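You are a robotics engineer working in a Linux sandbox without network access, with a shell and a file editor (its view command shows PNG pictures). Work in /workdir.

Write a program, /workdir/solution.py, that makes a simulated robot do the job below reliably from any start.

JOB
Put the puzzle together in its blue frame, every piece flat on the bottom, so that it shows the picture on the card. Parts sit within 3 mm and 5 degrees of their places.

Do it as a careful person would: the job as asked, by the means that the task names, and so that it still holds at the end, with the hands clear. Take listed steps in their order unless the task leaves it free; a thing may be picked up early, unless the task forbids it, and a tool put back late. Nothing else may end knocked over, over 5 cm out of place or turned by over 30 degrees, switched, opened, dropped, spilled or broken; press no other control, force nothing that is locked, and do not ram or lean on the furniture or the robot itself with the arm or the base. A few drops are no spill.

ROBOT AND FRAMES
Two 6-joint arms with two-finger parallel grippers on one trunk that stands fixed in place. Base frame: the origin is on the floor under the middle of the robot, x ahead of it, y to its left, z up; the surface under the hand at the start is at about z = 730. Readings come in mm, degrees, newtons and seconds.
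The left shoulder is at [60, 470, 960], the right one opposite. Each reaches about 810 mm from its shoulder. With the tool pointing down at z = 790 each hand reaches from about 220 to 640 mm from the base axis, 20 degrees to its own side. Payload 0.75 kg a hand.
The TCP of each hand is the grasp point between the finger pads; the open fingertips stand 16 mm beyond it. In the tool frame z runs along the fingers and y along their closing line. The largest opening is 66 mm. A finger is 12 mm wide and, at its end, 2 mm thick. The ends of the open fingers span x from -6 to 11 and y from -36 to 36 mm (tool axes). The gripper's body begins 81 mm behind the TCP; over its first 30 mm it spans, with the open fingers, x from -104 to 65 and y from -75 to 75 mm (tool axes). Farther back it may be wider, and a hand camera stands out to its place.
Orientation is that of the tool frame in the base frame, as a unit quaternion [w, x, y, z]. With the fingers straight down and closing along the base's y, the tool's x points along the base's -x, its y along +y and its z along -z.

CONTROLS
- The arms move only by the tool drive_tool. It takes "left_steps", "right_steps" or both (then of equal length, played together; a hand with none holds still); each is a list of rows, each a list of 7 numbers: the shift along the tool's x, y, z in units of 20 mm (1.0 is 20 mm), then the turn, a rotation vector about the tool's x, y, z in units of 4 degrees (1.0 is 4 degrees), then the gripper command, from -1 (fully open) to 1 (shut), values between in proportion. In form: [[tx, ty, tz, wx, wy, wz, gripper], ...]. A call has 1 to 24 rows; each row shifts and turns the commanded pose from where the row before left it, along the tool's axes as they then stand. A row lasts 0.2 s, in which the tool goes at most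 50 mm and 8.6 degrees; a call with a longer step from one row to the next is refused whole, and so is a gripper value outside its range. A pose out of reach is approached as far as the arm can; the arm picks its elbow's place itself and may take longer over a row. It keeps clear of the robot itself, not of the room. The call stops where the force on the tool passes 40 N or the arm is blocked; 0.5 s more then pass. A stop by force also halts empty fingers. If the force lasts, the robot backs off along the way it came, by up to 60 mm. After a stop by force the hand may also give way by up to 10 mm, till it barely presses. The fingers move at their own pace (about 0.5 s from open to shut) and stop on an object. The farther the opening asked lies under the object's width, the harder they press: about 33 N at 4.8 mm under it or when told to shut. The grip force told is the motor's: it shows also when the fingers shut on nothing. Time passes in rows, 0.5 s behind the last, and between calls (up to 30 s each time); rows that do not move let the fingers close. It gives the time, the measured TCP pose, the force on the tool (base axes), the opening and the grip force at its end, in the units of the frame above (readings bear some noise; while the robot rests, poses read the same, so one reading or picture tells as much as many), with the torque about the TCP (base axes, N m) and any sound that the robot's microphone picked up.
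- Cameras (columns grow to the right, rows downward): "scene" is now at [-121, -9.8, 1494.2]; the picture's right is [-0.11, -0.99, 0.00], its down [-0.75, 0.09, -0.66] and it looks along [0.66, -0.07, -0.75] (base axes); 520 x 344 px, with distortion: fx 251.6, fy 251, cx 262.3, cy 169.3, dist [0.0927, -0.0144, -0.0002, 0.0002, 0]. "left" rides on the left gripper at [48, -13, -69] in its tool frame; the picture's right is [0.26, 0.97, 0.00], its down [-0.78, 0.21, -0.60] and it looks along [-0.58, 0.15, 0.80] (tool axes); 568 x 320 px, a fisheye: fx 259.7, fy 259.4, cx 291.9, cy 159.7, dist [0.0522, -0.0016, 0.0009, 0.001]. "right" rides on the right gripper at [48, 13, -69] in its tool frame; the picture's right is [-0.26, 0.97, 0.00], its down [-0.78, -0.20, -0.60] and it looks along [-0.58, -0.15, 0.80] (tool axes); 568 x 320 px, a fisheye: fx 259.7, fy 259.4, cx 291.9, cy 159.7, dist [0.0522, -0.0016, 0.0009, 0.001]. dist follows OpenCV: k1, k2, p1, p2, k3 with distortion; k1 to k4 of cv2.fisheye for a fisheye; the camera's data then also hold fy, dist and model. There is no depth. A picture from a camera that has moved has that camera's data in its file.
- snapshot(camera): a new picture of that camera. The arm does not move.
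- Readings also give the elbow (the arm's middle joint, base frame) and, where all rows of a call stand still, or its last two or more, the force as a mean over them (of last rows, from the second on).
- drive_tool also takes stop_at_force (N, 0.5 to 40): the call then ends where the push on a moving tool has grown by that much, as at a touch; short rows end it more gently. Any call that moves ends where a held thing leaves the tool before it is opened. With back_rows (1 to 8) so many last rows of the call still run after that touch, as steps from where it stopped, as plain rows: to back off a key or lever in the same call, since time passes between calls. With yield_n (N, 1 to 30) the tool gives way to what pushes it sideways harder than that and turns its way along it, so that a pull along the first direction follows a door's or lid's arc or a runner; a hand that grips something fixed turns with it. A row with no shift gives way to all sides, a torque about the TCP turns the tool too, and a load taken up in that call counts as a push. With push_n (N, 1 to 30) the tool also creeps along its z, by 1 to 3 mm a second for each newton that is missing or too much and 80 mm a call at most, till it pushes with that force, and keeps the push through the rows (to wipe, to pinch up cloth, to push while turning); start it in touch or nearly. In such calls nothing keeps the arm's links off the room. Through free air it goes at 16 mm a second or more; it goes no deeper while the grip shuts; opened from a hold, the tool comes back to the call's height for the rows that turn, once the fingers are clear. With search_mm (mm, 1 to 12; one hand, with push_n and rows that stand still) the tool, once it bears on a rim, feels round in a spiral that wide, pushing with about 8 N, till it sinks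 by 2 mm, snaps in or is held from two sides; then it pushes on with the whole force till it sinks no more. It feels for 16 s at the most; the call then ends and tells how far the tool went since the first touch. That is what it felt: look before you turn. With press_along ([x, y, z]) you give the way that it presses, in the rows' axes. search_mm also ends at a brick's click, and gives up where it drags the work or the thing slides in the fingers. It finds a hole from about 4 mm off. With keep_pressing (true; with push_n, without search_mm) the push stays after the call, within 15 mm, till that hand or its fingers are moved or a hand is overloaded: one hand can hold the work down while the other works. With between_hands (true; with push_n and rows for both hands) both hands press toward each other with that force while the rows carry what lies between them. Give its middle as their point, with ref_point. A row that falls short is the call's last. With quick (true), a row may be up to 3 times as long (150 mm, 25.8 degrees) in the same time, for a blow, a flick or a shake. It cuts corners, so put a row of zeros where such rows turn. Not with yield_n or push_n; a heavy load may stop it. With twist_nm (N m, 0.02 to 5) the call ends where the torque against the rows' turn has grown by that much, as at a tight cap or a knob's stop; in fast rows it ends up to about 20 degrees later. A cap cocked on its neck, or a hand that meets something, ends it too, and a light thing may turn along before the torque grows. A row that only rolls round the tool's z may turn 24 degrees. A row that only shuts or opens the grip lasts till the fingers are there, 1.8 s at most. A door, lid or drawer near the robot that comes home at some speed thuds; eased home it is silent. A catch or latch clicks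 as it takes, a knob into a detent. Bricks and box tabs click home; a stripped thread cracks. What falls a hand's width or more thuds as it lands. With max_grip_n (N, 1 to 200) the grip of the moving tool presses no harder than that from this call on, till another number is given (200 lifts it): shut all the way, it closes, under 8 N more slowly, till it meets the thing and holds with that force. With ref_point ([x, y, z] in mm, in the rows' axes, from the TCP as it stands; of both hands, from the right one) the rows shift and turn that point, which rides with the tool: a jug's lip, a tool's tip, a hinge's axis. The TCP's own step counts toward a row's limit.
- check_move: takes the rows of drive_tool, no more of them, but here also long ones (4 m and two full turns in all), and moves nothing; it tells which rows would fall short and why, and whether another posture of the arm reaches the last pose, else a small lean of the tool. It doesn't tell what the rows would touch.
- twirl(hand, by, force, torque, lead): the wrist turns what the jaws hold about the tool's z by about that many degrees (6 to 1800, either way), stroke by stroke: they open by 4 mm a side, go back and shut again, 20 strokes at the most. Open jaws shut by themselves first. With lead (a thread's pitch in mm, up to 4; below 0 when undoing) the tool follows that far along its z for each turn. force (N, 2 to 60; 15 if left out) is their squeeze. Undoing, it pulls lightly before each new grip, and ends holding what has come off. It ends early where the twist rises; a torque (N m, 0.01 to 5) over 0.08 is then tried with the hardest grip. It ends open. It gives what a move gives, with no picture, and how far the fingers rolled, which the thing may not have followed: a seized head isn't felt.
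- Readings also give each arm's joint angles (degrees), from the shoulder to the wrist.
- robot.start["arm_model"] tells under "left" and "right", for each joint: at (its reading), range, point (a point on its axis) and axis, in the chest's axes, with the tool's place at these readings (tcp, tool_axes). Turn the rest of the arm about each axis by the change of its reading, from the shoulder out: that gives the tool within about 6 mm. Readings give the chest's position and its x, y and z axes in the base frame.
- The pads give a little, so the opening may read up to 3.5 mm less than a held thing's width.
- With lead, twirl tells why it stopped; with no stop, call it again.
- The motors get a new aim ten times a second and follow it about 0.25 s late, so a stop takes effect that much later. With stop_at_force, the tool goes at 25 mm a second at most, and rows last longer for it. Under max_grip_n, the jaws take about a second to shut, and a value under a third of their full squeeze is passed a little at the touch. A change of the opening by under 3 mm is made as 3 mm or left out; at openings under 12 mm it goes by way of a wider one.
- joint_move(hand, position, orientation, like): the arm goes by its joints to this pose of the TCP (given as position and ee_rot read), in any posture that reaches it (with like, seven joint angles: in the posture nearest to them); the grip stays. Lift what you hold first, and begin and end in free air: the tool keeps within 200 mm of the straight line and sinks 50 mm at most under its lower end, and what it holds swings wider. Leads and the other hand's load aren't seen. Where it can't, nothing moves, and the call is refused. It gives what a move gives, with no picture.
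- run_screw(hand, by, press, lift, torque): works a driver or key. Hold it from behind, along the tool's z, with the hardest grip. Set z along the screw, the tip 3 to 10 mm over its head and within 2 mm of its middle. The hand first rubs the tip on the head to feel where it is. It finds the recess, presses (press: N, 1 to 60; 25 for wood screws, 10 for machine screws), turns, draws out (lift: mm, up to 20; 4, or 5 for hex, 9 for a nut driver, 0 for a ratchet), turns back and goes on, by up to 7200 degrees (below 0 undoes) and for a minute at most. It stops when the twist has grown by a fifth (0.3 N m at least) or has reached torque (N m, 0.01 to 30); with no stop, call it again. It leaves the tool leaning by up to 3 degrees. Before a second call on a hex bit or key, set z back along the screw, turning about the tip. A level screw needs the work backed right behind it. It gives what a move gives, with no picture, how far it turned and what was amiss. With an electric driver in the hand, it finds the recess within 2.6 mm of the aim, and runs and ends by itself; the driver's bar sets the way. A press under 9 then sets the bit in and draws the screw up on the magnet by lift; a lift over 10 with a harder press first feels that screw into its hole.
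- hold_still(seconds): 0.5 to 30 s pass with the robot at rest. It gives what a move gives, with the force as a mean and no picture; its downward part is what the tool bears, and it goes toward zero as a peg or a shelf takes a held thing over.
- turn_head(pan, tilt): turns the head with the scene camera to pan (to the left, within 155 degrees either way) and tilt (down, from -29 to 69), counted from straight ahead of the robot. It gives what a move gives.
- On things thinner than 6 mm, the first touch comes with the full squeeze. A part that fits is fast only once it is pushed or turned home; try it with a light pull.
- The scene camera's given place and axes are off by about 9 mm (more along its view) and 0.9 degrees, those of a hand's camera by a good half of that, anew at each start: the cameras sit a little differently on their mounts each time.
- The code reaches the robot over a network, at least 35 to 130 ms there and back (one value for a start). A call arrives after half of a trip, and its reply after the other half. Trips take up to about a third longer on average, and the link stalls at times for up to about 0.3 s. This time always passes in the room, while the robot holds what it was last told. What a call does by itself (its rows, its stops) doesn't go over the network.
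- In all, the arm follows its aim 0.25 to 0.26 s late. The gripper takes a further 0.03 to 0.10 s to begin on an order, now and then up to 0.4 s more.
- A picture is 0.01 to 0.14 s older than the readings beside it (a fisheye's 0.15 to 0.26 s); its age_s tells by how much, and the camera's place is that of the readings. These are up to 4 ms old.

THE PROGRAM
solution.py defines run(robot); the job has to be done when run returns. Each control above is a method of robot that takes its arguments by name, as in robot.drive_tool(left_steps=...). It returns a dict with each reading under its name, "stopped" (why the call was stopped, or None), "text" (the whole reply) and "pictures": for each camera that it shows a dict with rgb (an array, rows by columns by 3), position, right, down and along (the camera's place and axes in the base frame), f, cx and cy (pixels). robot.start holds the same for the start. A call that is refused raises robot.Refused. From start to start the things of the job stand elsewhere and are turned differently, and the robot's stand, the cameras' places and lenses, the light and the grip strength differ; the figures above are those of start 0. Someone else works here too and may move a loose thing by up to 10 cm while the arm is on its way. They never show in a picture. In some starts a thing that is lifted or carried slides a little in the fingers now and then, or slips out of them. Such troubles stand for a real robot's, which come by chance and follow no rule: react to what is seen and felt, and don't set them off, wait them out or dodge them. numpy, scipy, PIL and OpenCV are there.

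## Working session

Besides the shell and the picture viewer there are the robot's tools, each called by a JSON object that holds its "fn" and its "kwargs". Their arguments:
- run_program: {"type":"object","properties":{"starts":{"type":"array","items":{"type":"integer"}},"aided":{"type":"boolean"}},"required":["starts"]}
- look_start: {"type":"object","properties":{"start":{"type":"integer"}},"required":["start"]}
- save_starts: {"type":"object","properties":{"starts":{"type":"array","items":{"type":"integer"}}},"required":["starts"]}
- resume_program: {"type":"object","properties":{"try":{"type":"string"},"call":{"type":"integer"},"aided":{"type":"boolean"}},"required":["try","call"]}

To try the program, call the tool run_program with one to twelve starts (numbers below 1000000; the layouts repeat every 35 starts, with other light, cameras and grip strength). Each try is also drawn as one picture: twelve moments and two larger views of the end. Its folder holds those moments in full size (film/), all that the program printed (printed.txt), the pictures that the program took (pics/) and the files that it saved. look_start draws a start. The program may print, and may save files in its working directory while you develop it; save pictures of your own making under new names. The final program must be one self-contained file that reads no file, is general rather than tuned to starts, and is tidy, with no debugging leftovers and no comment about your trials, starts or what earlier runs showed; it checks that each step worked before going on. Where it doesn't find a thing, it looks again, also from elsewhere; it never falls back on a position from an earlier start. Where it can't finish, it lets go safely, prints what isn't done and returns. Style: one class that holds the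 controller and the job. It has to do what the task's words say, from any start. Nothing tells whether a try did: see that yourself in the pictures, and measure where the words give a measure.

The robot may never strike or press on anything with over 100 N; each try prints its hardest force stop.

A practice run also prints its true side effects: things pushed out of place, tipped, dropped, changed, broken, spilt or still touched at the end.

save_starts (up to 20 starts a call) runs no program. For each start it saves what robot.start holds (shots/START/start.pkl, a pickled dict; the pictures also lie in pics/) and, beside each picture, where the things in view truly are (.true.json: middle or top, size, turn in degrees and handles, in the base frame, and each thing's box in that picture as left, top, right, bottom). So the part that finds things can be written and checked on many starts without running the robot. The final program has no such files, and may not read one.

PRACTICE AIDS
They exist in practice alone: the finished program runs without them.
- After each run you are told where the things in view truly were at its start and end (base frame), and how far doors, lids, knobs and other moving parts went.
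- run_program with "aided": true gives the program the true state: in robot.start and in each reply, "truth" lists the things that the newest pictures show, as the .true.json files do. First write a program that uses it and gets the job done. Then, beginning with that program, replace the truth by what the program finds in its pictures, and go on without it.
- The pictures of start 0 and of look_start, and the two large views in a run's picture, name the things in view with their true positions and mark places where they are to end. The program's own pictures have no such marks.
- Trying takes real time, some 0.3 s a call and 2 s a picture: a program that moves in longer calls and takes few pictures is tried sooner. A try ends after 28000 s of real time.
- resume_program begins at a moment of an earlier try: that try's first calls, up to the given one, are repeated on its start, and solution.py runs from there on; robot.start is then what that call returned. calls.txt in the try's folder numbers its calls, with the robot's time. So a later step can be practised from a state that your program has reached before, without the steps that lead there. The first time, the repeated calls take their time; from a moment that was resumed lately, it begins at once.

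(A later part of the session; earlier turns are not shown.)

View /workdir/dev/out/m.png

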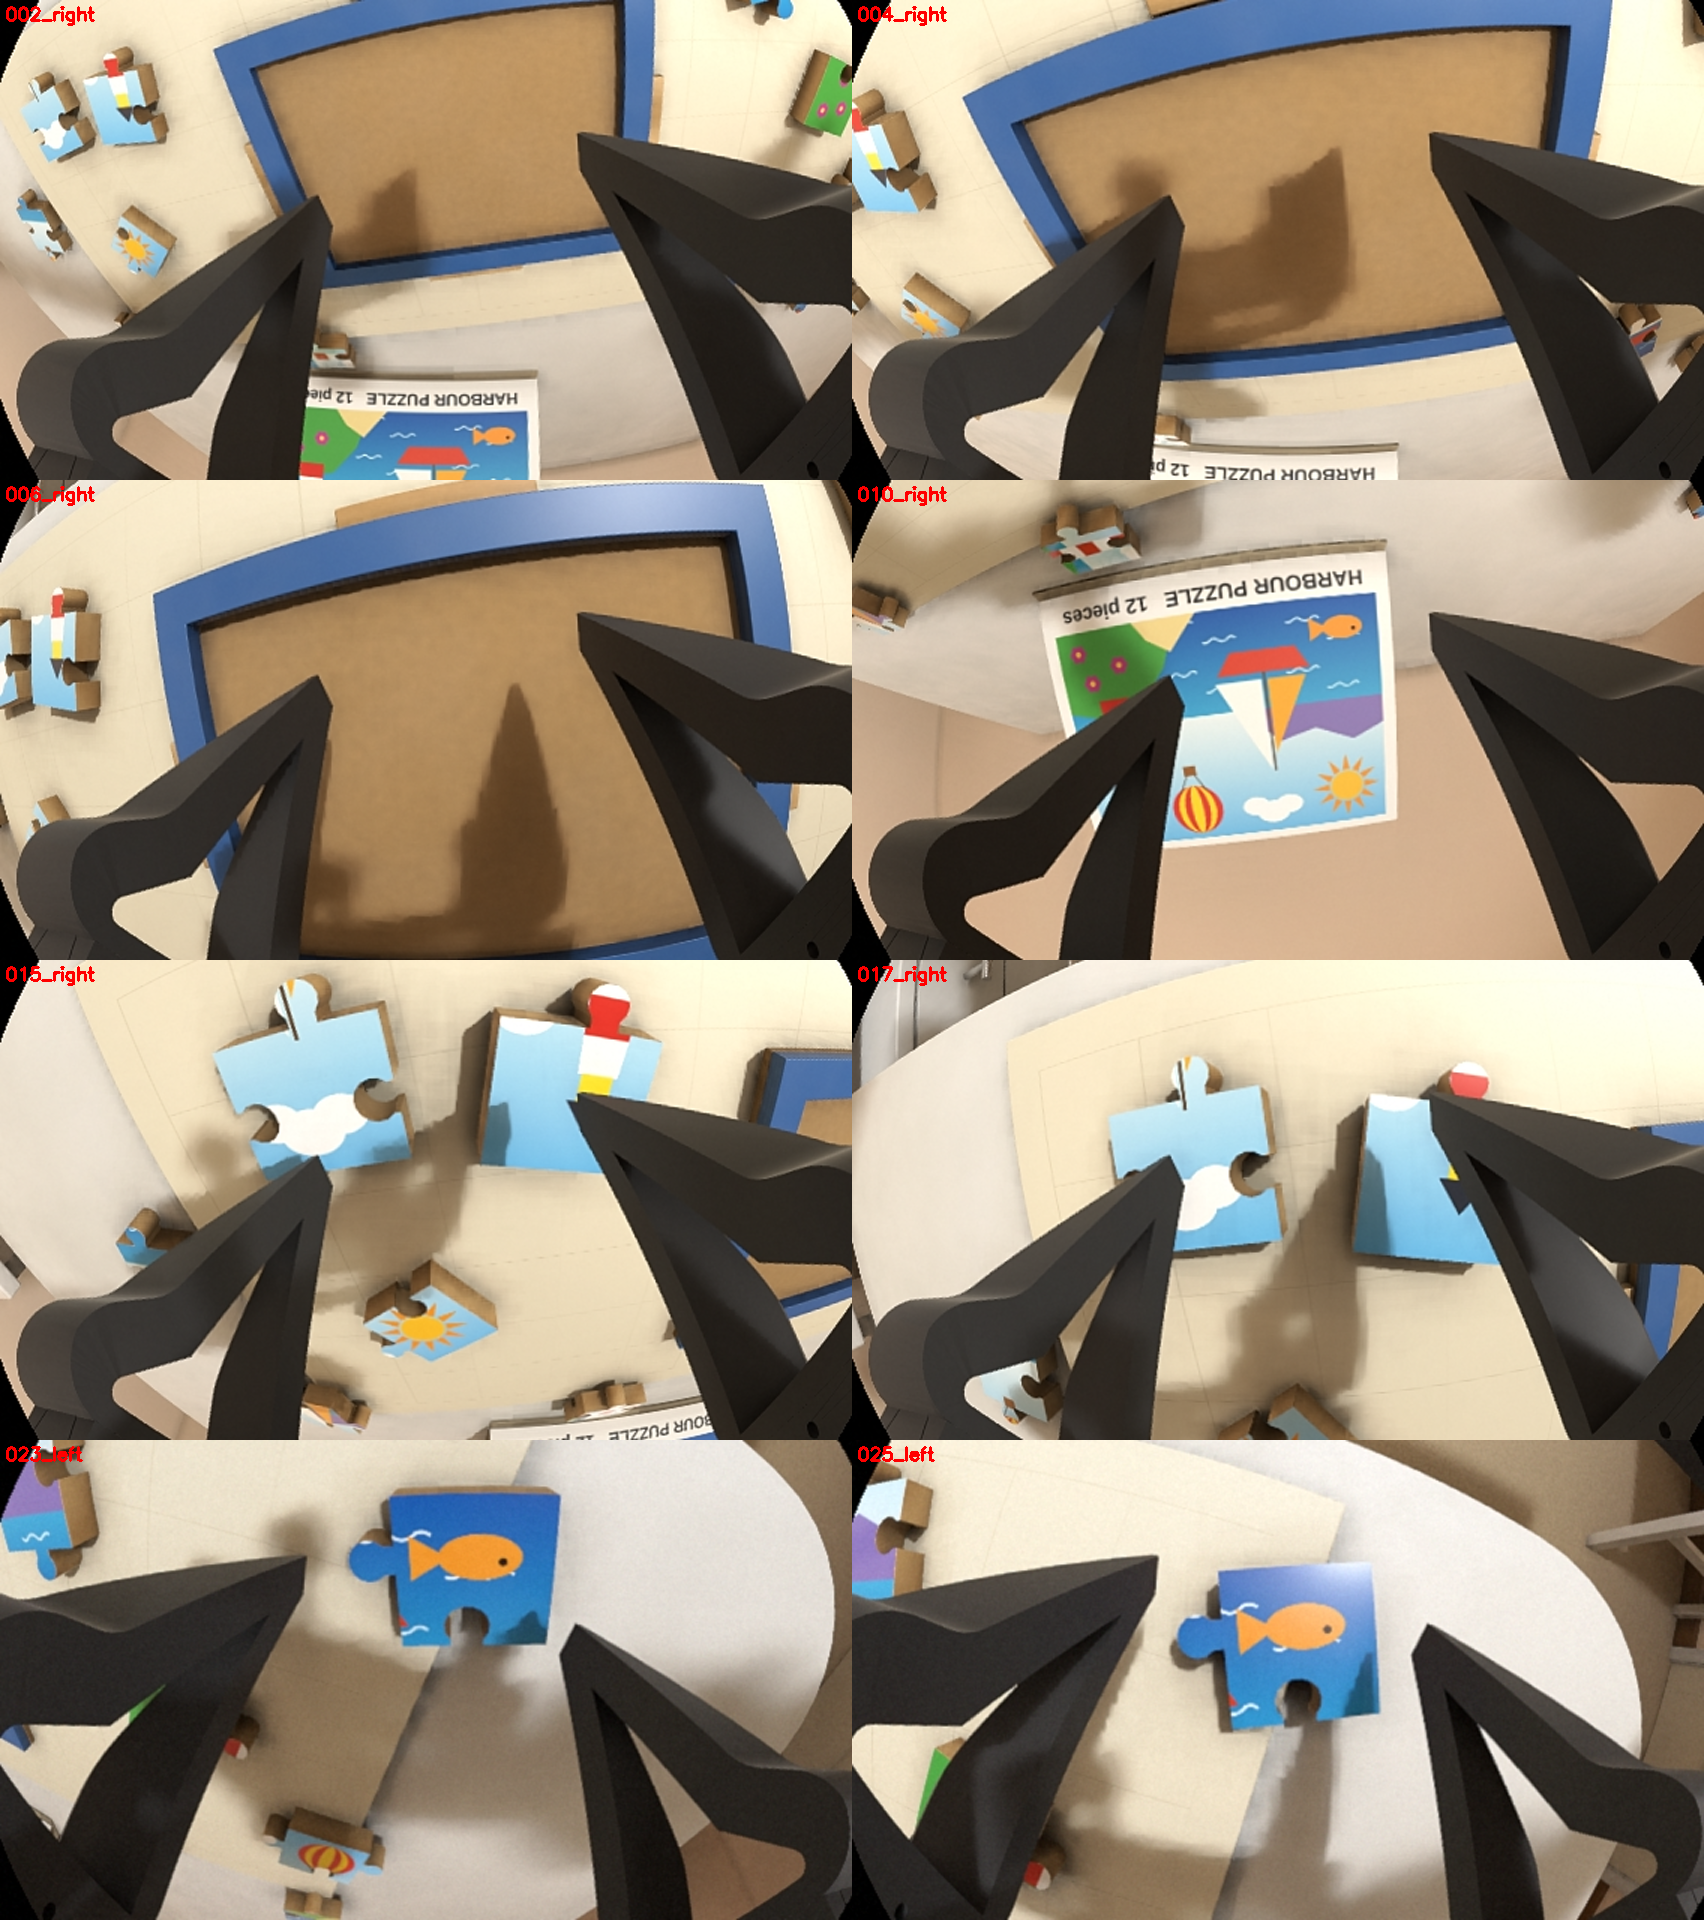

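```bash
cd /workdir/dev; cat > k1.py <<'E'
import pickle,numpy as np
from scipy.spatial.transform import Rotation as Rot
np.set_printoptions(precision=2,suppress=True,linewidth=200)
st=pickle.load(open('../shots/0/start.pkl','rb')); log=pickle.load(open('../runs/004_start0/log.pkl','rb'))
def q2R(q): return Rot.from_quat([q[1],q[2],q[3],q[0]]).as_matrix()
def fk(m,q):
    T=np.eye(4)
    for i in range(7):
        a=np.array(m['axis'][i]);p=np.array(m['point'][i])
        if not a.any(): continue
        R=Rot.from_rotvec(a/np.linalg.norm(a)*np.radians(q[i]-m['at'][i])).as_matrix()
        M=np.eye(4);M[:3,:3]=R;M[:3,3]=p-R@p;T=T@M
    M=np.eye(4);M[:3,:3]=np.array(m['tool_axes']).T;M[:3,3]=m['tcp']
    return T@M
last=None
for r in log:
    if 'left_position' in r:
        last=r
        for h in ['right','left']:
            T=fk(st['arm_model'][h],r[h+'_joint angles'])
            print(h,T[:3,3]+[0,0,960]-r[h+'_position'],np.degrees(Rot.from_matrix(T[:3,:3]@q2R(r[h+'_ee_rot']).T).as_rotvec()),r[h+'_joint angles'],end=' | ')
        print()
    else:
        for h,p in r['pictures'].items():
            if h=='scene': continue
            R=q2R(last[h+'_ee_rot']); print('   cam',h,R.T@(p['position']-last[h+'_position']),(R.T@p['along']*100),(R.T@p['right']*100),p['age_s'],[k for k in r])
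for s in range(0,35,3):
    st=pickle.load(open(f'../shots/{s}/start.pkl','rb'))
    for h in ['left','right']:
        p=st['pictures'][h];R=q2R(st[h+'_ee_rot'])
        print(s,h,R.T@(p['position']-st[h+'_position']),R.T@p['along']*100,p['f'],p['fy'],p['cx'],p['cy'],p['dist']*100)
E
python3 k1.py | cut -c1-230 | awk 'NR<8||NR>24'
```

```text
right [-0.01  0.52  0.64] [ 0.11 -0.02  0.04] [37.4, 16.2, 0.0, 102.5, 0.3, 60.7, 37.4] | left [ 0.24  0.04 -0.04] [ 0.03 -0.02  0.09] [51.1, 12.7, 0.0, 84.8, 0.1, 83.5, 50.9] | 
   cam right [ 48.63  12.16 -69.  ] [-57.7  -15.13  80.26] [-25.57  96.68  -0.16] 0.172 ['stopped', 'text', 'taken', 'truth', 'pictures']
right [-0.13 -0.31 -0.65] [-0.04  0.08  0.  ] [37.4, 25.3, 0.0, 106.6, 0.4, 47.6, 37.2] | left [ 0.24  0.04 -0.04] [ 0.03 -0.02  0.09] [51.1, 12.7, 0.0, 84.8, 0.1, 83.5, 50.9] | 
   cam right [ 48.31  12.09 -68.67] [-57.67 -15.24  80.26] [-25.59  96.67  -0.04] 0.153 ['stopped', 'text', 'taken', 'truth', 'pictures']
right [ 0.05 -0.06 -0.29] [-0.03 -0.01  0.02] [29.4, 44.7, 0.0, 79.1, 14.2, 83.1, 24.0] | left [ 0.14  0.04 -0.04] [ 0.03 -0.02  0.09] [51.1, 12.7, 0.0, 84.8, 0.1, 83.5, 50.9] | 
   cam right [ 48.34  12.32 -69.09] [-57.7  -15.19  80.25] [-25.49  96.7   -0.03] 0.161 ['stopped', 'text', 'taken', 'truth', 'pictures']
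right [-0.12 -0.53 -0.39] [-0.08  0.14 -0.03] [35.6, 19.0, 0.0, 96.6, 0.6, 65.5, 35.1] | left [ 0.24  0.04 -0.04] [ 0.03 -0.02  0.09] [51.1, 12.7, 0.0, 84.8, 0.1, 83.5, 50.9] | 
0 right [ 48.34  12.22 -69.  ] [-57.61 -15.27  80.3 ] 259.7 259.4 291.9 159.7 [ 5.22 -0.16  0.09  0.1 ]
3 left [ 47.09 -12.03 -69.74] [-57.6   15.45  80.27] 259.7 259.4 291.9 159.7 [ 5.22 -0.16  0.09  0.1 ]
3 right [ 48.64  12.23 -68.99] [-57.7  -15.31  80.23] 259.7 259.4 291.9 159.7 [ 5.22 -0.16  0.09  0.1 ]
6 left [ 47.14 -11.96 -70.12] [-57.57  15.26  80.32] 259.7 259.4 291.9 159.7 [ 5.22 -0.16  0.09  0.1 ]
6 right [ 47.26  11.74 -67.49] [-57.58 -15.39  80.3 ] 259.7 259.4 291.9 159.7 [ 5.22 -0.16  0.09  0.1 ]
9 left [ 47.15 -11.91 -69.8 ] [-57.69  15.2   80.26] 259.7 259.4 291.9 159.7 [ 5.22 -0.16  0.09  0.1 ]
9 right [ 48.5   12.32 -69.09] [-57.52 -15.4   80.34] 259.7 259.4 291.9 159.7 [ 5.22 -0.16  0.09  0.1 ]
12 left [ 47.21 -12.15 -69.56] [-57.57  15.27  80.33] 259.7 259.4 291.9 159.7 [ 5.22 -0.16  0.09  0.1 ]
12 right [ 48.16  12.09 -68.82] [-57.66 -15.29  80.25] 259.7 259.4 291.9 159.7 [ 5.22 -0.16  0.09  0.1 ]
15 left [ 47.29 -11.99 -69.66] [-57.52  15.3   80.36] 259.7 259.4 291.9 159.7 [ 5.22 -0.16  0.09  0.1 ]
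15 right [ 48.58  12.6  -68.95] [-57.55 -15.46  80.3 ] 259.7 259.4 291.9 159.7 [ 5.22 -0.16  0.09  0.1 ]
18 left [ 47.35 -11.99 -69.95] [-57.53  15.32  80.34] 259.7 259.4 291.9 159.7 [ 5.22 -0.16  0.09  0.1 ]
18 right [ 48.19  12.33 -68.99] [-57.43 -15.22  80.43] 259.7 259.4 291.9 159.7 [ 5.22 -0.16  0.09  0.1 ]
21 left [ 47.19 -11.99 -69.36] [-57.72  15.34  80.21] 259.7 259.4 291.9 159.7 [ 5.22 -0.16  0.09  0.1 ]
21 right [ 48.04  12.12 -69.2 ] [-57.71 -15.38  80.21] 259.7 259.4 291.9 159.7 [ 5.22 -0.16  0.09  0.1 ]
24 left [ 47.53 -11.74 -69.77] [-57.67  15.37  80.25] 259.7 259.4 291.9 159.7 [ 5.22 -0.16  0.09  0.1 ]
24 right [ 48.31  12.2  -68.95] [-57.68 -15.33  80.23] 259.7 259.4 291.9 159.7 [ 5.22 -0.16  0.09  0.1 ]
27 left [ 47.45 -12.09 -69.75] [-57.59  15.41  80.28] 259.7 259.4 291.9 159.7 [ 5.22 -0.16  0.09  0.1 ]
27 right [ 48.2   12.06 -69.06] [-57.59 -15.22  80.32] 259.7 259.4 291.9 159.7 [ 5.22 -0.16  0.09  0.1 ]
30 left [ 42.25 -10.59 -63.18] [-57.7   15.04  80.28] 259.7 259.4 291.9 159.7 [ 5.22 -0.16  0.09  0.1 ]
30 right [ 46.91  11.82 -67.02] [-57.58 -15.43  80.3 ] 259.7 259.4 291.9 159.7 [ 5.22 -0.16  0.09  0.1 ]
33 left [ 47.32 -11.73 -69.93] [-57.52  15.29  80.35] 259.7 259.4 291.9 159.7 [ 5.22 -0.16  0.09  0.1 ]
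33 right [ 48.63  12.   -68.94] [-57.57 -15.09  80.36] 259.7 259.4 291.9 159.7 [ 5.22 -0.16  0.09  0.1 ]
```

```bash
cd /workdir/dev; python3 -c "
import pickle
for s in range(0,35,4):
    p=pickle.load(open(f'../shots/{s}/start.pkl','rb'))['pictures']['scene']; print(s,p['f'],p['fy'],p['cx'],p['cy'],p['dist'])
"
cat > xbase.py <<'E'
import numpy as np, pickle, time
from scipy.spatial.transform import Rotation as Rot
np.set_printoptions(precision=2,suppress=True,linewidth=200)
DOWN=np.diag([-1.,1,-1])
def q2R(q): return Rot.from_quat([q[1],q[2],q[3],q[0]]).as_matrix()
def Rz(a): return Rot.from_euler('z',a,degrees=True).as_matrix()
def Ry(a): return Rot.from_euler('y',a,degrees=True).as_matrix()
def Rx(a): return Rot.from_euler('x',a,degrees=True).as_matrix()
class X:
    def __init__(s,robot):
        s.robot=robot; r=s.r=robot.start; s.log=[]; s.g={'left':-1,'right':-1}
        s.cmd={h:(np.array(r[h+'_position']),q2R(r[h+'_ee_rot'])) for h in ('left','right')}
    def rows(s,h,p,R,g,step=40):
        p0,R0=s.cmd[h]
        rv=Rot.from_matrix(R0.T@R).as_rotvec()
        n=int(max(1,np.ceil(np.linalg.norm(p-p0)/step),np.ceil(np.degrees(np.linalg.norm(rv))/8)))
        out=[];Rc=R0
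        for i in range(n):
            out.append([*(Rc.T@(p-p0)/n/20),*(np.degrees(rv)/n/4),g]); Rc=Rc@Rot.from_rotvec(rv/n).as_matrix()
        return [[float(x) for x in o] for o in out]
    def move(s,h,p,R,g=None,step=40,still=0,**kw):
        p=np.array(p,float)
        if g is not None: s.g[h]=g
        rw=s.rows(h,p,R,s.g[h],step)+[[0,0,0,0,0,0,s.g[h]]]*still
        for i in range(0,len(rw),24): r=s.robot.drive_tool(**{h+'_steps':rw[i:i+24]},**kw)
        s.cmd[h]=(p,R); s.r=r
        print(h,'cmd',p,'err',r[h+'_position']-p,'ang',np.degrees(Rot.from_matrix(q2R(r[h+'_ee_rot'])@R.T).as_rotvec()).round(1),r[h+'_ft_force'],r['stopped'],r[h+'_gripper_width'])
        return r
    def snap(s,h,tag=None):
        r=s.robot.snapshot(camera=h)
        s.log.append(dict(tag=tag,hand=h,pic=r['pictures'][h],read={k:v for k,v in s.r.items() if k not in('text','pictures')},cmd=s.cmd.get(h),truth=r.get('truth')))
    def save(s): pickle.dump(dict(log=s.log,start=s.robot.start),open('log.pkl','wb'))
E
cat > x1.py <<'E'
def run(robot):
    x=X(robot)
    T=robot.start['truth']
    P=[t for t in T if t['name']=='puzzle piece']
    F=[t for t in T if t['name']=='puzzle frame'][0]
    fc=np.array(F['centre'])
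    x.move('left',[300,400,950],DOWN)
    for h in ('right','left'):
        for i,t in enumerate(P):
            c=np.array(t['centre'])
            if (c[1]>0)!=(h=='left'): continue
            sh=np.array([60,470 if h=='left' else -470])
            az=np.degrees(np.arctan2(*(c[:2]-sh)[::-1]))
            far=np.hypot(*(c[:2]-sh))>450
            for k,(da,tl,d) in enumerate([(-50,15,125),(50,15,125),(0,15,120),(100,25,135),(-100,25,135)]):
                R=Rz(az+da+(180 if far and abs(da)<99 and da!=0 else 0))@DOWN@Ry(tl)
                if far and da==0: R=Rz(az)@DOWN@Ry(0)
                ray=np.array([-0.33,-0.09 if h=='right' else 0.09,0.94])
                cam=np.array([48,12 if h=='right' else -12,-69])
                p=c+[0,0,8]-R@(cam+ray*d)
                if k==0: x.move(h,[*x.cmd[h][0][:2],860],x.cmd[h][1]); x.move(h,[*p[:2],860],x.cmd[h][1])
                x.move(h,p,R,still=1); x.snap(h,('piece',tuple(t['size']),t))
            x.move(h,[*x.cmd[h][0][:2],860],Rz(az)@DOWN)
        if h=='right':
            for (dx,dy,z,a,tl) in [(-40,0,880,0,10),(-40,0,850,0,0),(0,-40,850,90,10),(0,0,800,0,0),(0,0,800,90,20),(-30,-40,790,45,10),(0,30,790,-45,10),(-20,-20,900,150,25)]:
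                x.move(h,fc*[1,1,0]+[dx,dy,z],Rz(a)@DOWN@Ry(tl),still=1); x.snap(h,('frame',F))
            x.move(h,[450,-200,900],DOWN)
            for (px,py,z,a,tl) in [(540,-130,900,0,-25),(560,-130,890,10,-30),(560,-200,890,20,-30),(590,-150,900,10,-30)]:
                x.move(h,[px,py,z],Rz(a)@DOWN@Ry(tl),still=1); x.snap(h,('card',))
            x.move(h,[350,-500,950],DOWN)
    x.snap('scene',('scene',))
    x.save()
E
cat xbase.py x1.py > ../solution.py
```

```text
0 251.6 251.0 262.3 169.3 [ 0.0927 -0.0144 -0.0002  0.0002  0.    ]
4 193.1 192.7 262.3 169.3 [ 0.0927 -0.0144 -0.0002  0.0002  0.    ]
8 214.1 213.6 262.3 169.3 [ 0.0927 -0.0144 -0.0002  0.0002  0.    ]
12 227.6 227.1 262.3 169.3 [ 0.0927 -0.0144 -0.0002  0.0002  0.    ]
16 255.7 255.1 262.3 169.3 [ 0.0927 -0.0144 -0.0002  0.0002  0.    ]
20 197.0 196.6 262.3 169.3 [ 0.0927 -0.0144 -0.0002  0.0002  0.    ]
24 262.4 261.9 262.3 169.3 [ 0.0927 -0.0144 -0.0002  0.0002  0.    ]
28 224.7 224.3 262.3 169.3 [ 0.0927 -0.0144 -0.0002  0.0002  0.    ]
32 193.6 193.2 262.3 169.3 [ 0.0927 -0.0144 -0.0002  0.0002  0.    ]
```

{"fn": "run_program", "kwargs": {"starts": [16], "aided": true}}

```text
start 16: the program ran to its end; ended at 155 s after 184 calls; force stops 3, the hardest at 66 N; side effects: none; picture: runs/005_start16/film.png
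truly, at the start (base frame, mm): puzzle piece middle [312.0, 179.0, 747.0], turned -39.0 degrees; puzzle piece middle [325.0, 70.0, 747.0], turned 104.0 degrees; puzzle piece middle [570.0, -152.0, 747.0], turned 1.0 degrees; puzzle piece middle [570.0, 48.0, 747.0], turned 45.0 degrees; puzzle piece middle [577.0, -472.0, 747.0], turned -174.0 degrees; puzzle piece middle [361.0, -461.0, 747.0], turned 92.0 degrees; puzzle piece middle [498.0, 162.0, 747.0], turned 52.0 degrees; puzzle piece middle [444.0, -477.0, 747.0], turned -179.0 degrees; puzzle piece middle [588.0, 193.0, 747.0], turned -113.0 degrees; puzzle piece middle [424.0, 75.0, 747.0], turned -87.0 degrees; puzzle piece middle [516.0, -358.0, 747.0], turned -6.0 degrees; puzzle piece middle [416.0, -389.0, 747.0], turned 86.0 degrees; puzzle frame middle [430.0, -125.0, 745.0], turned -90.0 degrees; cream project board middle [430.0, -125.0, 737.0], turned -90.0 degrees
truly, at the end (base frame, mm): puzzle piece middle [280.0, 163.0, 747.0], turned -37.0 degrees; puzzle piece middle [297.0, 55.0, 747.0], turned 106.0 degrees; puzzle piece middle [567.0, 38.0, 747.0], turned 76.0 degrees; puzzle piece middle [355.0, -474.0, 747.0], turned 95.0 degrees; puzzle piece middle [466.0, 154.0, 747.0], turned 55.0 degrees; puzzle piece middle [439.0, -487.0, 747.0], turned -176.0 degrees; puzzle piece middle [555.0, 189.0, 747.0], turned -110.0 degrees; puzzle piece middle [395.0, 64.0, 747.0], turned -84.0 degrees; puzzle piece middle [506.0, -364.0, 747.0], turned -3.0 degrees; puzzle piece middle [407.0, -399.0, 747.0], turned 89.0 degrees; puzzle frame middle [409.0, -137.0, 745.0], turned -88.0 degrees; cream project board middle [410.0, -136.0, 737.0], turned -88.0 degrees; harbour picture card middle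 [724.0, -81.0, 841.0], turned -88.0 degrees
r [-100.13  223.16  -38.2 ] ang [ 1.7 -6.   1.7] [6.9, -1.0, -2.7] None 65.9
left cmd [495.63 180.94 800.1 ] err [-101.13  223.46   20.7 ] ang [  17.5  -16.5 -119.7] [-5.3, 2.1, 0.8] None 65.9
left cmd [479.76 156.38 800.1 ] err [-84.76 248.02  20.5 ] ang [-26.2  -3.5 140.6] [-3.2, 1.1, 1.1] None 65.9
left cmd [505.56 158.15 798.8 ] err [-110.66  246.35   21.5 ] ang [ 1.1 -6.  13.2] [-2.2, 0.5, 2.6] None 65.9
left cmd [509.85 186.92 806.02] err [-114.65  218.18   14.18] ang [ 15.9 -28.9 -85.3] [-2.2, 0.0, -0.1] None 65.9
left cmd [478.34 142.63 806.02] err [-83.14 263.17  14.18] ang [-33.4 -11.4 109.7] [-3.3, 0.6, 1.1] None 65.9
left cmd [478.34 142.63 860.  ] err [-82.64 264.87 -39.7 ] ang [ 1.2 -6.1 13.9] [-1.9, -0.4, 0.0] None 65.9
left cmd [478.34 142.63 860.  ] err [-82.64 264.87 -39.7 ] ang [ 1.2 -6.1 13.9] [-2.1, 0.3, 0.9] None 65.9
left cmd [583.2  211.47 860.  ] err [-108.9   287.33  -29.1 ] ang [ 3.1 -6.2 14.4] [-6.7, -0.9, 0.5] None 65.9
left cmd [583.2  211.47 800.1 ] err [-108.8   287.33   29.3 ] ang [  20.2  -12.7 -118.8] [-6.0, 0.2, 1.8] None 65.9
left cmd [570.64 185.06 800.1 ] err [-97.04 314.74  27.1 ] ang [-24.8  -8.9 145.4] [-7.4, -0.8, 0.7] None 65.9
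left cmd [596.   190.16 798.8 ] err [-121.    309.74   28.5 ] ang [ 2.8 -5.8 21.6] [-1.8, -1.2, 2.4] None 65.9
left cmd [596.53 219.25 806.02] err [-121.33  282.15   21.48] ang [ 21.6 -24.5 -77.3] [0.7, -0.4, 0.8] None 65.9
left cmd [571.01 171.25 806.02] err [-96.01 330.85  21.48] ang [-31.  -19.  117.6] [0.3, 0.3, 2.8] None 65.9
left cmd [571.01 171.25 860.  ] err [-96.01 332.55 -32.6 ] ang [ 2.8 -5.9 22. ] [0.8, -1.0, 2.3] None 65.9
left cmd [571.01 171.25 860.  ] err [-96.01 332.55 -32.6 ] ang [ 2.8 -5.9 22. ] [0.6, -0.8, 1.6] None 65.9
left cmd [425.69  94.01 860.  ] err [ 45.71 409.19 -35.4 ] ang [ 2.9 -5.5 22. ] [5.4, 0.8, -0.5] None 65.9
left cmd [425.69  94.01 800.1 ] err [ 45.41 409.09  23.9 ] ang [ 17.1 -13.8 -87.9] [6.0, 0.3, 0.0] None 65.9
left cmd [404.98  73.37 800.1 ] err [ 66.22 429.73  23.9 ] ang [-29.1  -5.7 168.7] [3.6, -0.6, -0.1] None 65.9
left cmd [430.57  69.64 798.8 ] err [ 40.03 434.06  25.  ] ang [ 1.9 -5.9 41.6] [3.6, -0.3, 0.5] None 65.9
left cmd [440.86  96.85 806.02] err [ 29.74 407.25  17.78] ang [ 16.5 -26.3 -57.3] [1.3, 0.2, -1.0] None 65.9
left cmd [400.69  60.23 806.02] err [ 69.81 444.87  17.88] ang [-35.8 -14.6 137.6] [1.6, -0.3, -0.3] None 65.9
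left cmd [400.69  60.23 860.  ] err [ 69.91 445.87 -35.7 ] ang [ 2.  -6.  42.6] [1.7, -0.4, -1.5] None 65.9
```

```bash
cd /workdir/runs/005_start16; cut -c1-170 printed.txt | head -62
```

```text
left cmd [300. 400. 950.] err [ 0.3 -2.  -2. ] ang [-0.2  0.2 -0.2] [5.3, -0.6, 0.8] None 65.9
right cmd [278.3 -76.  860. ] err [0.9 2.1 6.4] ang [ 0.5 -0.2 -0.1] [0.8, 1.8, 3.3] None 65.9
right cmd [ 552.1  -145.38  860.  ] err [-1.5   0.78 -1.7 ] ang [-0.   0.8 -0.5] [-12.2, -7.4, -1.2] None 65.9
right cmd [ 552.1  -145.38  800.1 ] err [ -4.1    0.98 -14.1 ] ang [-0.5  1.6 -0. ] [7.7, 6.5, -4.2] None 65.9
right cmd [ 566.58 -170.78  800.1 ] err [-12.18  15.08 -13.4 ] ang [ -1.2   1.  -53.4] [13.1, 8.1, -3.6] None 65.9
right cmd [ 577.76 -148.57  798.8 ] err [-22.96  -8.03 -12.1 ] ang [-18.  -10.3 175.7] [10.5, 5.9, -3.0] None 65.9
right cmd [ 551.44 -131.57  806.02] err [  2.96 -23.53 -20.22] ang [ 1.4 11.9 77. ] [12.0, 7.3, -3.6] None 65.9
right cmd [ 580.45 -177.54  806.02] err [-27.05  23.04 -20.22] ang [-11.8   3.2 -82.2] [5.3, 3.5, -4.9] None 65.9
right cmd [ 580.45 -177.54  860.  ] err [-29.15  23.54 -74.8 ] ang [-18.7  -9.1 177. ] [1.9, 0.5, -5.7] None 65.9
right cmd [ 580.45 -177.54  860.  ] err [-29.15  23.54 -74.8 ] ang [-18.7  -9.1 177. ] [1.1, 0.1, -4.5] None 65.9
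right cmd [ 565.37 -456.86  860.  ] err [ -6.07 406.56 -49.6 ] ang [-20.7 -10.  177. ] [2.4, 2.4, -0.6] None 65.9
right cmd [ 565.37 -456.86  800.1 ] err [-10.37 403.76 -13.2 ] ang [-2.9  1.9 87. ] [7.1, 6.7, -3.6] None 65.9
right cmd [ 564.11 -486.08  800.1 ] err [ -7.61 434.48  -9.4 ] ang [ -2.6  -1.3 -13. ] [15.3, 13.1, -2.6] None 65.9
right cmd [ 585.4  -473.23  798.8 ] err [-28.6  421.03  -7.3 ] ang [  19.4    2.4 -141.3] [10.0, 8.9, -3.2] None 65.9
right cmd [ 572.17 -444.83  806.02] err [-16.17 392.43 -14.92] ang [  1.2  13.  116.6] [17.0, 14.6, -2.7] None 65.9
right cmd [ 572.25 -499.18  806.02] err [-16.75 446.88 -15.62] ang [-10.8   3.  -42.8] [17.3, 14.0, -3.4] None 65.9
right cmd [ 572.25 -499.18  860.  ] err [-17.15 447.68 -69.2 ] ang [  19.4    2.2 -141. ] [17.0, 15.7, -4.0] None 65.9
right cmd [ 572.25 -499.18  860.  ] err [-17.15 447.68 -69.2 ] ang [  19.4    2.2 -141. ] [16.6, 14.5, -3.6] None 65.9
right cmd [ 373.13 -475.74  860.  ] err [188.77 430.84 -49.5 ] ang [  21.8    2.7 -140.9] [-12.2, -11.2, 1.4] None 65.9
right cmd [ 373.13 -475.74  800.1 ] err [205.17 439.14 -43.8 ] ang [  22.1    2.7 -140.9] [-0.2, -0.9, 3.0] None 65.9
right cmd [ 373.41 -446.49  800.1 ] err [213.19 403.19 -46.6 ] ang [-21.6 -13.5 165.1] [8.6, 7.6, 1.6] None 65.9
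right cmd [ 380.48 -461.62  795.13] err [205.22 423.32 -40.43] ang [-23.6 -11.7 172.5] [-11.7, -12.1, 4.0] None 65.9
right cmd [ 355.25 -434.01  806.02] err [230.35 390.71 -54.62] ang [ -6.  -11.6 115.7] [11.8, 11.4, -1.1] None 65.9
right cmd [ 357.17 -488.33  806.02] err [228.43 445.03 -54.32] ang [  8.6  -7.5 -43.4] [12.2, 9.4, -0.9] None 65.9
right cmd [ 357.17 -488.33  860.  ] err [ 228.43  444.93 -108.1 ] ang [  45.    13.1 -136.9] [12.1, 11.7, -1.4] None 65.9
right cmd [ 357.17 -488.33  860.  ] err [ 228.43  444.83 -108.1 ] ang [  45.    13.1 -136.9] [11.7, 10.1, -1.4] None 65.9
right cmd [ 455.41 -492.3   860.  ] err [ 100.29  414.   -109.1 ] ang [  54.2   20.1 -140.5] [17.4, 20.0, 14.2] None 65.9
right cmd [ 455.41 -492.3   800.1 ] err [101.39 422.3  -46.2 ] ang [ 35.9  -2.8 -98.7] [-1.6, 0.3, 1.0] stopped in row 4 (right hand): the force on the tool passed its li
right cmd [ 457.09 -463.11  800.1 ] err [101.81 394.91 -43.5 ] ang [-36.3 -30.9 165.4] [2.8, 4.1, 1.1] None 65.9
right cmd [ 463.42 -478.55  795.13] err [ 97.18 421.65 -33.33] ang [-38.3 -29.3 167.6] [-4.6, -6.1, 5.3] None 65.7
right cmd [ 439.56 -449.76  806.02] err [118.14 394.26 -38.62] ang [-10.3 -30.7 116.6] [0.8, 3.0, 4.5] None 65.9
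right cmd [ 438.86 -504.11  806.02] err [119.84 447.31 -38.52] ang [ 23.9 -13.5 -40.2] [2.5, 2.8, 7.6] None 65.9
right cmd [ 438.86 -504.11  860.  ] err [117.24 447.91 -93.  ] ang [  59.9   16.8 -121.9] [0.7, 4.2, 1.4] None 65.9
right cmd [ 438.86 -504.11  860.  ] err [117.24 447.91 -93.  ] ang [  59.9   16.8 -121.9] [0.4, 3.4, 1.3] None 65.9
right cmd [ 501.05 -346.13  860.  ] err [ 55.35 290.03 -92.5 ] ang [  59.9   16.2 -120.6] [4.0, 6.1, 1.3] None 65.9
right cmd [ 501.05 -346.13  800.1 ] err [ 57.05 292.33 -29.2 ] ang [ -8.1 -39.3  85.9] [-7.8, -1.4, 8.8] None 65.9
right cmd [ 506.91 -374.78  800.1 ] err [ 51.09 322.68 -27.9 ] ang [ 21.3 -29.3  -7.6] [-4.1, 1.3, 7.5] None 65.9
right cmd [ 524.44 -357.16  798.8 ] err [ 43.26 308.66 -22.  ] ang [ 36.1 -16.1 -46.2] [-11.4, -7.6, 5.5] None 65.5
right cmd [ 504.73 -332.81  806.02] err [ 75.07 276.11 -25.82] ang [ 54.   -9.6 -98.9] [-13.8, -9.3, 1.6] None 65.9
right cmd [ 517.98 -385.53  806.02] err [ 61.02 328.03 -26.92] ang [-18.7 -50.4  91.8] [-13.5, -10.9, 2.6] None 65.9
right cmd [ 517.98 -385.53  860.  ] err [ 55.12 322.93 -95.5 ] ang [ 15.9 -18.    8.5] [12.8, 9.9, -4.4] None 65.9
right cmd [ 517.98 -385.53  860.  ] err [ 55.12 322.93 -95.5 ] ang [ 15.9 -18.    8.5] [13.2, 10.5, -5.1] None 65.9
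right cmd [ 430.74 -401.12  860.  ] err [ 95.86 312.02 -94.3 ] ang [ 18.7 -22.1   5.1] [18.8, 7.5, 4.8] None 65.5
right cmd [ 430.74 -401.12  800.1 ] err [109.36 317.72 -30.  ] ang [ 10.2 -38.1  35.9] [6.0, 4.5, 1.0] stopped in row 5 (right hand): the force on the tool passed its lim
right cmd [ 425.38 -372.38  800.1 ] err [110.52 287.88 -30.1 ] ang [ 33.1 -22.  -38.1] [-4.5, -3.9, 1.8] None 65.9
right cmd [ 435.23 -385.85  795.13] err [119.77 287.65 -18.93] ang [ 34.6 -24.6 -36.7] [12.5, 4.2, 8.0] None 64.9
right cmd [ 405.16 -363.62  806.02] err [126.64 279.52 -35.62] ang [ 47.4  -9.3 -86.4] [-10.1, -8.0, 2.7] None 65.9
right cmd [ 417.51 -416.56  806.02] err [114.79 332.36 -35.52] ang [-18.5 -48.2 106.4] [2.2, 1.9, 0.9] None 65.9
right cmd [ 417.51 -416.56  860.  ] err [115.39 329.66 -93.3 ] ang [ 12.7 -15.6  16.9] [9.3, 7.1, 0.3] None 65.9
right cmd [ 390. -125.  880.] err [ 92.5 134.3 -86.2] ang [ 15.2 -21.6  25.3] [-11.6, -12.4, 1.0] None 65.9
right cmd [ 390. -125.  850.] err [ 96.3 138.9 -73.6] ang [ 15.1 -15.5  26. ] [-8.6, -8.2, -0.2] stopped in row 3 (right hand): the force on the tool passed its limit at 
right cmd [ 430. -165.  850.] err [ 65.  177.3 -68.5] ang [ 29.7  -6.7 -49.7] [-12.5, -13.3, 1.1] None 65.9
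right cmd [ 430. -125.  800.] err [ 92.7 159.2 -28.7] ang [ 24.4 -11.  -16. ] [-9.7, -11.0, 6.8] None 65.9
right cmd [ 430. -125.  800.] err [ 91.8 160.9 -28.8] ang [  43.    -7.4 -102.7] [3.2, 3.7, 1.4] None 65.9
right cmd [ 400. -165.  790.] err [132.7 206.3 -15.9] ang [ 38.1  -9.1 -81.3] [9.3, 4.4, 8.4] None 65.5
right cmd [430. -95. 790.] err [128.7 127.9 -17.6] ang [ 33.  -12.8 -57.8] [5.2, 4.3, -2.7] None 65.9
right cmd [ 410. -145.  900.] err [ 146.   174.1 -133.8] ang [-12.6 -21.8  97.4] [14.0, 11.7, -6.0] None 65.9
right cmd [ 450. -200.  900.] err [ 105.8  228.9 -134.2] ang [  48.3   11.1 -105. ] [1.2, -0.8, -3.3] None 65.9
right cmd [ 540. -130.  900.] err [  31.2  134.1 -131.5] ang [ 66.4  25.  -95.8] [-9.7, -9.3, 1.4] None 65.9
right cmd [ 560. -130.  890.] err [  11.6  134.4 -122.3] ang [ 69.   34.3 -99.2] [-12.4, -10.9, 3.9] None 65.9
right cmd [ 560. -200.  890.] err [  11.2  203.3 -123.9] ang [  68.6   41.4 -106.6] [12.4, 9.4, 1.7] None 65.7
right cmd [ 590. -150.  900.] err [  -7.5  143.1 -138.5] ang [  68.9   43.7 -103.9] [-12.8, -4.9, 13.6] None 65.9
```

```bash
cd /workdir/dev; cat > xbase.py <<'E'
import numpy as np, pickle, time
from scipy.spatial.transform import Rotation as Rot
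np.set_printoptions(precision=2,suppress=True,linewidth=200)
DOWN=np.diag([-1.,1,-1])
def q2R(q): return Rot.from_quat([q[1],q[2],q[3],q[0]]).as_matrix()
def Rz(a):
    c,s=np.cos(np.radians(a)),np.sin(np.radians(a)); return np.array([[c,-s,0],[s,c,0],[0,0,1.]])
def Ry(a):
    c,s=np.cos(np.radians(a)),np.sin(np.radians(a)); return np.array([[c,0,s],[0,1.,0],[-s,0,c]])
def Rx(a):
    c,s=np.cos(np.radians(a)),np.sin(np.radians(a)); return np.array([[1.,0,0],[0,c,-s],[0,s,c]])
L1,L2,L3,KINK=305.9,300.,199.7,11.3
def SH(h): return np.array([60,470 if h=='left' else -470,960.])
def fk(h,q):
    a=np.radians(q[1]+KINK); A=Rz(q[0]); B=A@Ry(q[1]+q[2]-90)
    R=B@Rx(q[3])@Ry(q[4])@Rx(q[5])@Ry(90)
    return SH(h)+A@[L1*np.sin(a),0,L1*np.cos(a)]+L2*B[:,0]+L3*R[:,2],R
def ik(h,p,R,check=True):
    w=p-L3*R[:,2]-SH(h); r=np.hypot(w[0],w[1]); d=np.hypot(r,w[2])
    c=(L1**2+d*d-L2**2)/(2*L1*d)
    if abs(c)>=1: return None
    a=np.arctan2(r,w[2])-np.arccos(c)
    b=np.degrees(np.arctan2(L1*np.cos(a)-w[2],r-L1*np.sin(a)))
    q0=np.degrees(np.arctan2(w[1],w[0])); q1=np.degrees(a)-KINK
    M=(Rz(q0)@Ry(b)).T@R@Ry(-90)
    q=np.array([q0,q1,b+90-q1,np.degrees(np.arctan2(M[1,0],-M[2,0])),np.degrees(np.arccos(np.clip(M[0,0],-1,1))),np.degrees(np.arctan2(M[0,1],M[0,2]))])
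    if check and (q[1]>66 or q[2]<15 or q[2]>165 or q[4]>120 or q[4]<12 or abs(q[5])>170 or abs(q[3])>120): return None
    return q
def joints(h,r):
    j=r[h+'_joint angles']; s=-1 if h=='left' else 1
    return np.array([s*j[0],j[1],j[3],s*j[4],j[5],s*j[6]])
class X:
    def __init__(s,robot):
        s.robot=robot; r=s.r=robot.start; s.log=[]; s.g={'left':-1,'right':-1}; s.moves=[]
        s.cmd={h:s.read(h) for h in ('left','right')}
    def read(s,h): return np.array(s.r[h+'_position']),q2R(s.r[h+'_ee_rot'])
    def rows(s,h,p,R,g,step=40):
        p0,R0=s.cmd[h]
        q0,q1=ik(h,p0,R0,False),ik(h,p,R,False)
        n=int(max(1,np.ceil(np.linalg.norm(p-p0)/step)))
        while True:
            out=[];pc,Rc=p0,R0
            for i in range(1,n+1):
                pn,Rn=fk(h,q0+(q1-q0)*i/n); pn[2]=p0[2]+(p[2]-p0[2])*i/n
                if np.linalg.norm((p-p0)[:2])<60: pn=p0+(p-p0)*i/n
                out.append([*(Rc.T@(pn-pc)/20),*(np.degrees(Rot.from_matrix(Rc.T@Rn).as_rotvec())/4),g]); pc,Rc=pn,Rn
            o=np.array(out)
            if np.linalg.norm(o[:,:3],axis=1).max()*20<=step+1e-6 and np.linalg.norm(o[:,3:6],axis=1).max()<2.1: return o.tolist()
            n+=1
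    def move(s,h,p,R,g=None,step=40,still=0,quiet=False,**kw):
        p=np.array(p,float)
        if ik(h,p,R) is None: print('unreachable',h,p); return None
        if g is not None: s.g[h]=g
        rw=s.rows(h,p,R,s.g[h],step)+[[0,0,0,0,0,0,s.g[h]]]*still
        for i in range(0,len(rw),24): r=s.robot.drive_tool(**{h+'_steps':rw[i:i+24]},**kw)
        s.cmd[h]=(p,R); s.r=r
        e=r[h+'_position']-p; a=np.degrees(Rot.from_matrix(q2R(r[h+'_ee_rot'])@R.T).as_rotvec())
        s.moves.append(dict(hand=h,cmd=(p,R),read={k:v for k,v in r.items() if k not in('text','pictures','truth')}))
        if not quiet or r['stopped']: print(h,'cmd',p,'err',e,'ang',a.round(1),r[h+'_ft_force'],r['stopped'],r[h+'_gripper_width'])
        if r['stopped'] or np.linalg.norm(e)>25 or np.linalg.norm(a)>5:
            print('RESYNC',r['text'][:200]); s.cmd[h]=s.read(h)
        return r
    def snap(s,h,tag=None):
        r=s.robot.snapshot(camera=h)
        s.log.append(dict(tag=tag,hand=h,pic=r['pictures'][h],read={k:v for k,v in s.r.items() if k not in('text','pictures','truth')},cmd=s.cmd.get(h),truth=r.get('truth')))
        return r['pictures'][h]
    def save(s): pickle.dump(dict(log=s.log,start=s.robot.start,moves=s.moves),open('log.pkl','wb'))
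E
python3 - <<'E'
exec(open('xbase.py').read())
log=pickle.load(open('../runs/004_start0/log.pkl','rb'))
for r in log:
    if 'left_position' in r:
        for h in ['right','left']:
            p,R=fk(h,joints(h,r)); print(p-r[h+'_position'],ik(h,np.array(r[h+'_position']),q2R(r[h+'_ee_rot']))-joints(h,r),end='|')
        print()
E
cat > x1.py <<'E'
def run(robot):
    x=X(robot)
    T=robot.start['truth']
    P=[t for t in T if t['name']=='puzzle piece']
    F=[t for t in T if t['name']=='puzzle frame'][0]
    fc=np.array(F['centre'])
    x.move('left',[300,400,950],DOWN)
    for h in ('right','left'):
        for i,t in enumerate(P):
            c=np.array(t['centre'])
            if (c[1]>0)!=(h=='left'): continue
            az=np.degrees(np.arctan2(*(c-SH(h))[:2][::-1]))
            n=0
            for k,(da,tl,d) in enumerate([(-140,15,120),(-70,20,120),(0,10,115),(70,20,125),(140,15,120)][::1 if i%2 else -1]):
                R=Rz(az+da)@DOWN@Ry(tl)
                ray=np.array([-0.33,-0.09 if h=='right' else 0.09,0.94])
                cam=np.array([48,12 if h=='right' else -12,-69])
                p=c+[0,0,8]-R@(cam+ray*d)
                if ik(h,p,R) is None: continue
                if n==0: x.move(h,p+[0,0,30],R)
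                n+=1
                x.move(h,p,R,still=1); x.snap(h,('piece',tuple(t['size']),t))
            x.move(h,x.cmd[h][0]+[0,0,30],x.cmd[h][1])
        if h=='right':
            for (dx,dy,z,a,tl) in [(-40,0,880,0,10),(-40,0,850,0,0),(0,-40,850,90,10),(0,0,800,0,0),(0,0,800,90,20),(-30,-40,790,45,10),(0,30,790,-45,10),(-20,-20,900,150,25)]:
                if x.move(h,fc*[1,1,0]+[dx,dy,z],Rz(a)@DOWN@Ry(tl),still=1): x.snap(h,('frame',F))
            x.move(h,[450,-200,900],DOWN)
            for (px,py,z,a,tl) in [(540,-130,880,0,-25),(560,-130,870,10,-30),(560,-200,870,20,-30),(590,-100,880,10,-35)]:
                if x.move(h,[px,py,z],Rz(a)@DOWN@Ry(tl),still=1): x.snap(h,('card',))
            x.move(h,[350,-300,950],DOWN)
            x.move(h,[350,-500,950],DOWN)
    x.snap('scene',('scene',))
    x.save()
E
cat xbase.py x1.py > ../solution.py
```

```text
[0.16 0.71 0.58] [-0.01 -0.01  0.15 -0.12 -0.08  0.13]|[ 0.45 -0.31 -0.07] [-0.02 -0.13  0.16 -0.   -0.07  0.02]|
[ 0.04 -0.12 -0.76] [ 0.04 -0.15  0.07 -0.07 -0.05  0.13]|[ 0.45 -0.31 -0.07] [-0.02 -0.13  0.16 -0.   -0.07  0.02]|
[ 0.18  0.04 -0.49] [-0.   -0.11  0.1   0.02 -0.03  0.05]|[ 0.35 -0.31 -0.07] [-0.01 -0.11  0.15 -0.   -0.07  0.03]|
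[ 0.05 -0.35 -0.47] [ 0.06 -0.13  0.1  -0.04 -0.16  0.1 ]|[ 0.45 -0.31 -0.07] [-0.02 -0.13  0.16 -0.   -0.07  0.02]|
[0.53 0.12 0.45] [ 0.01 -0.04  0.14 -0.04 -0.08 -0.01]|[ 0.45 -0.31 -0.07] [-0.02 -0.13  0.16 -0.   -0.07  0.02]|
[ 0.38 -0.14  0.04] [-0.02 -0.05  0.08  0.09 -0.02 -0.15]|[ 0.45 -0.31 -0.07] [-0.02 -0.13  0.16 -0.   -0.07  0.02]|
[ 0.08  0.21 -0.4 ] [-0.07 -0.11  0.06  0.08 -0.01 -0.08]|[ 0.45 -0.31 -0.07] [-0.02 -0.13  0.16 -0.   -0.07  0.02]|
[0.4  0.39 0.11] [-0.05 -0.12  0.2  -0.04 -0.22  0.02]|[ 0.45 -0.31 -0.07] [-0.02 -0.13  0.16 -0.   -0.07  0.02]|
[ 0.21 -0.38  0.16] [ 0.02 -0.01  0.05  0.09 -0.03 -0.08]|[ 0.45 -0.31 -0.07] [-0.02 -0.13  0.16 -0.   -0.07  0.02]|
[0.15 0.02 0.38] [-0.06  0.01  0.08  0.09 -0.11 -0.11]|[ 0.05 -0.34  0.25] [-0.   -0.03  0.1   0.06 -0.09 -0.07]|
[0.15 0.02 0.38] [-0.06  0.01  0.08  0.09 -0.11 -0.11]|[-0.38 -0.   -0.14] [ 0.04 -0.02 -0.01 -0.01 -0.04  0.02]|
[ 0.15 -0.48  0.38] [ 0.04  0.01  0.08  0.09 -0.11 -0.11]|[ 0.2  -0.2  -0.01] [-0.02 -0.04  0.07  0.04 -0.03 -0.15]|
[ 0.15 -0.48  0.38] [ 0.04  0.01  0.08  0.09 -0.11 -0.11]|[-0.02 -0.52  0.24] [-0.    0.02  0.02  0.1   0.07 -0.13]|
```

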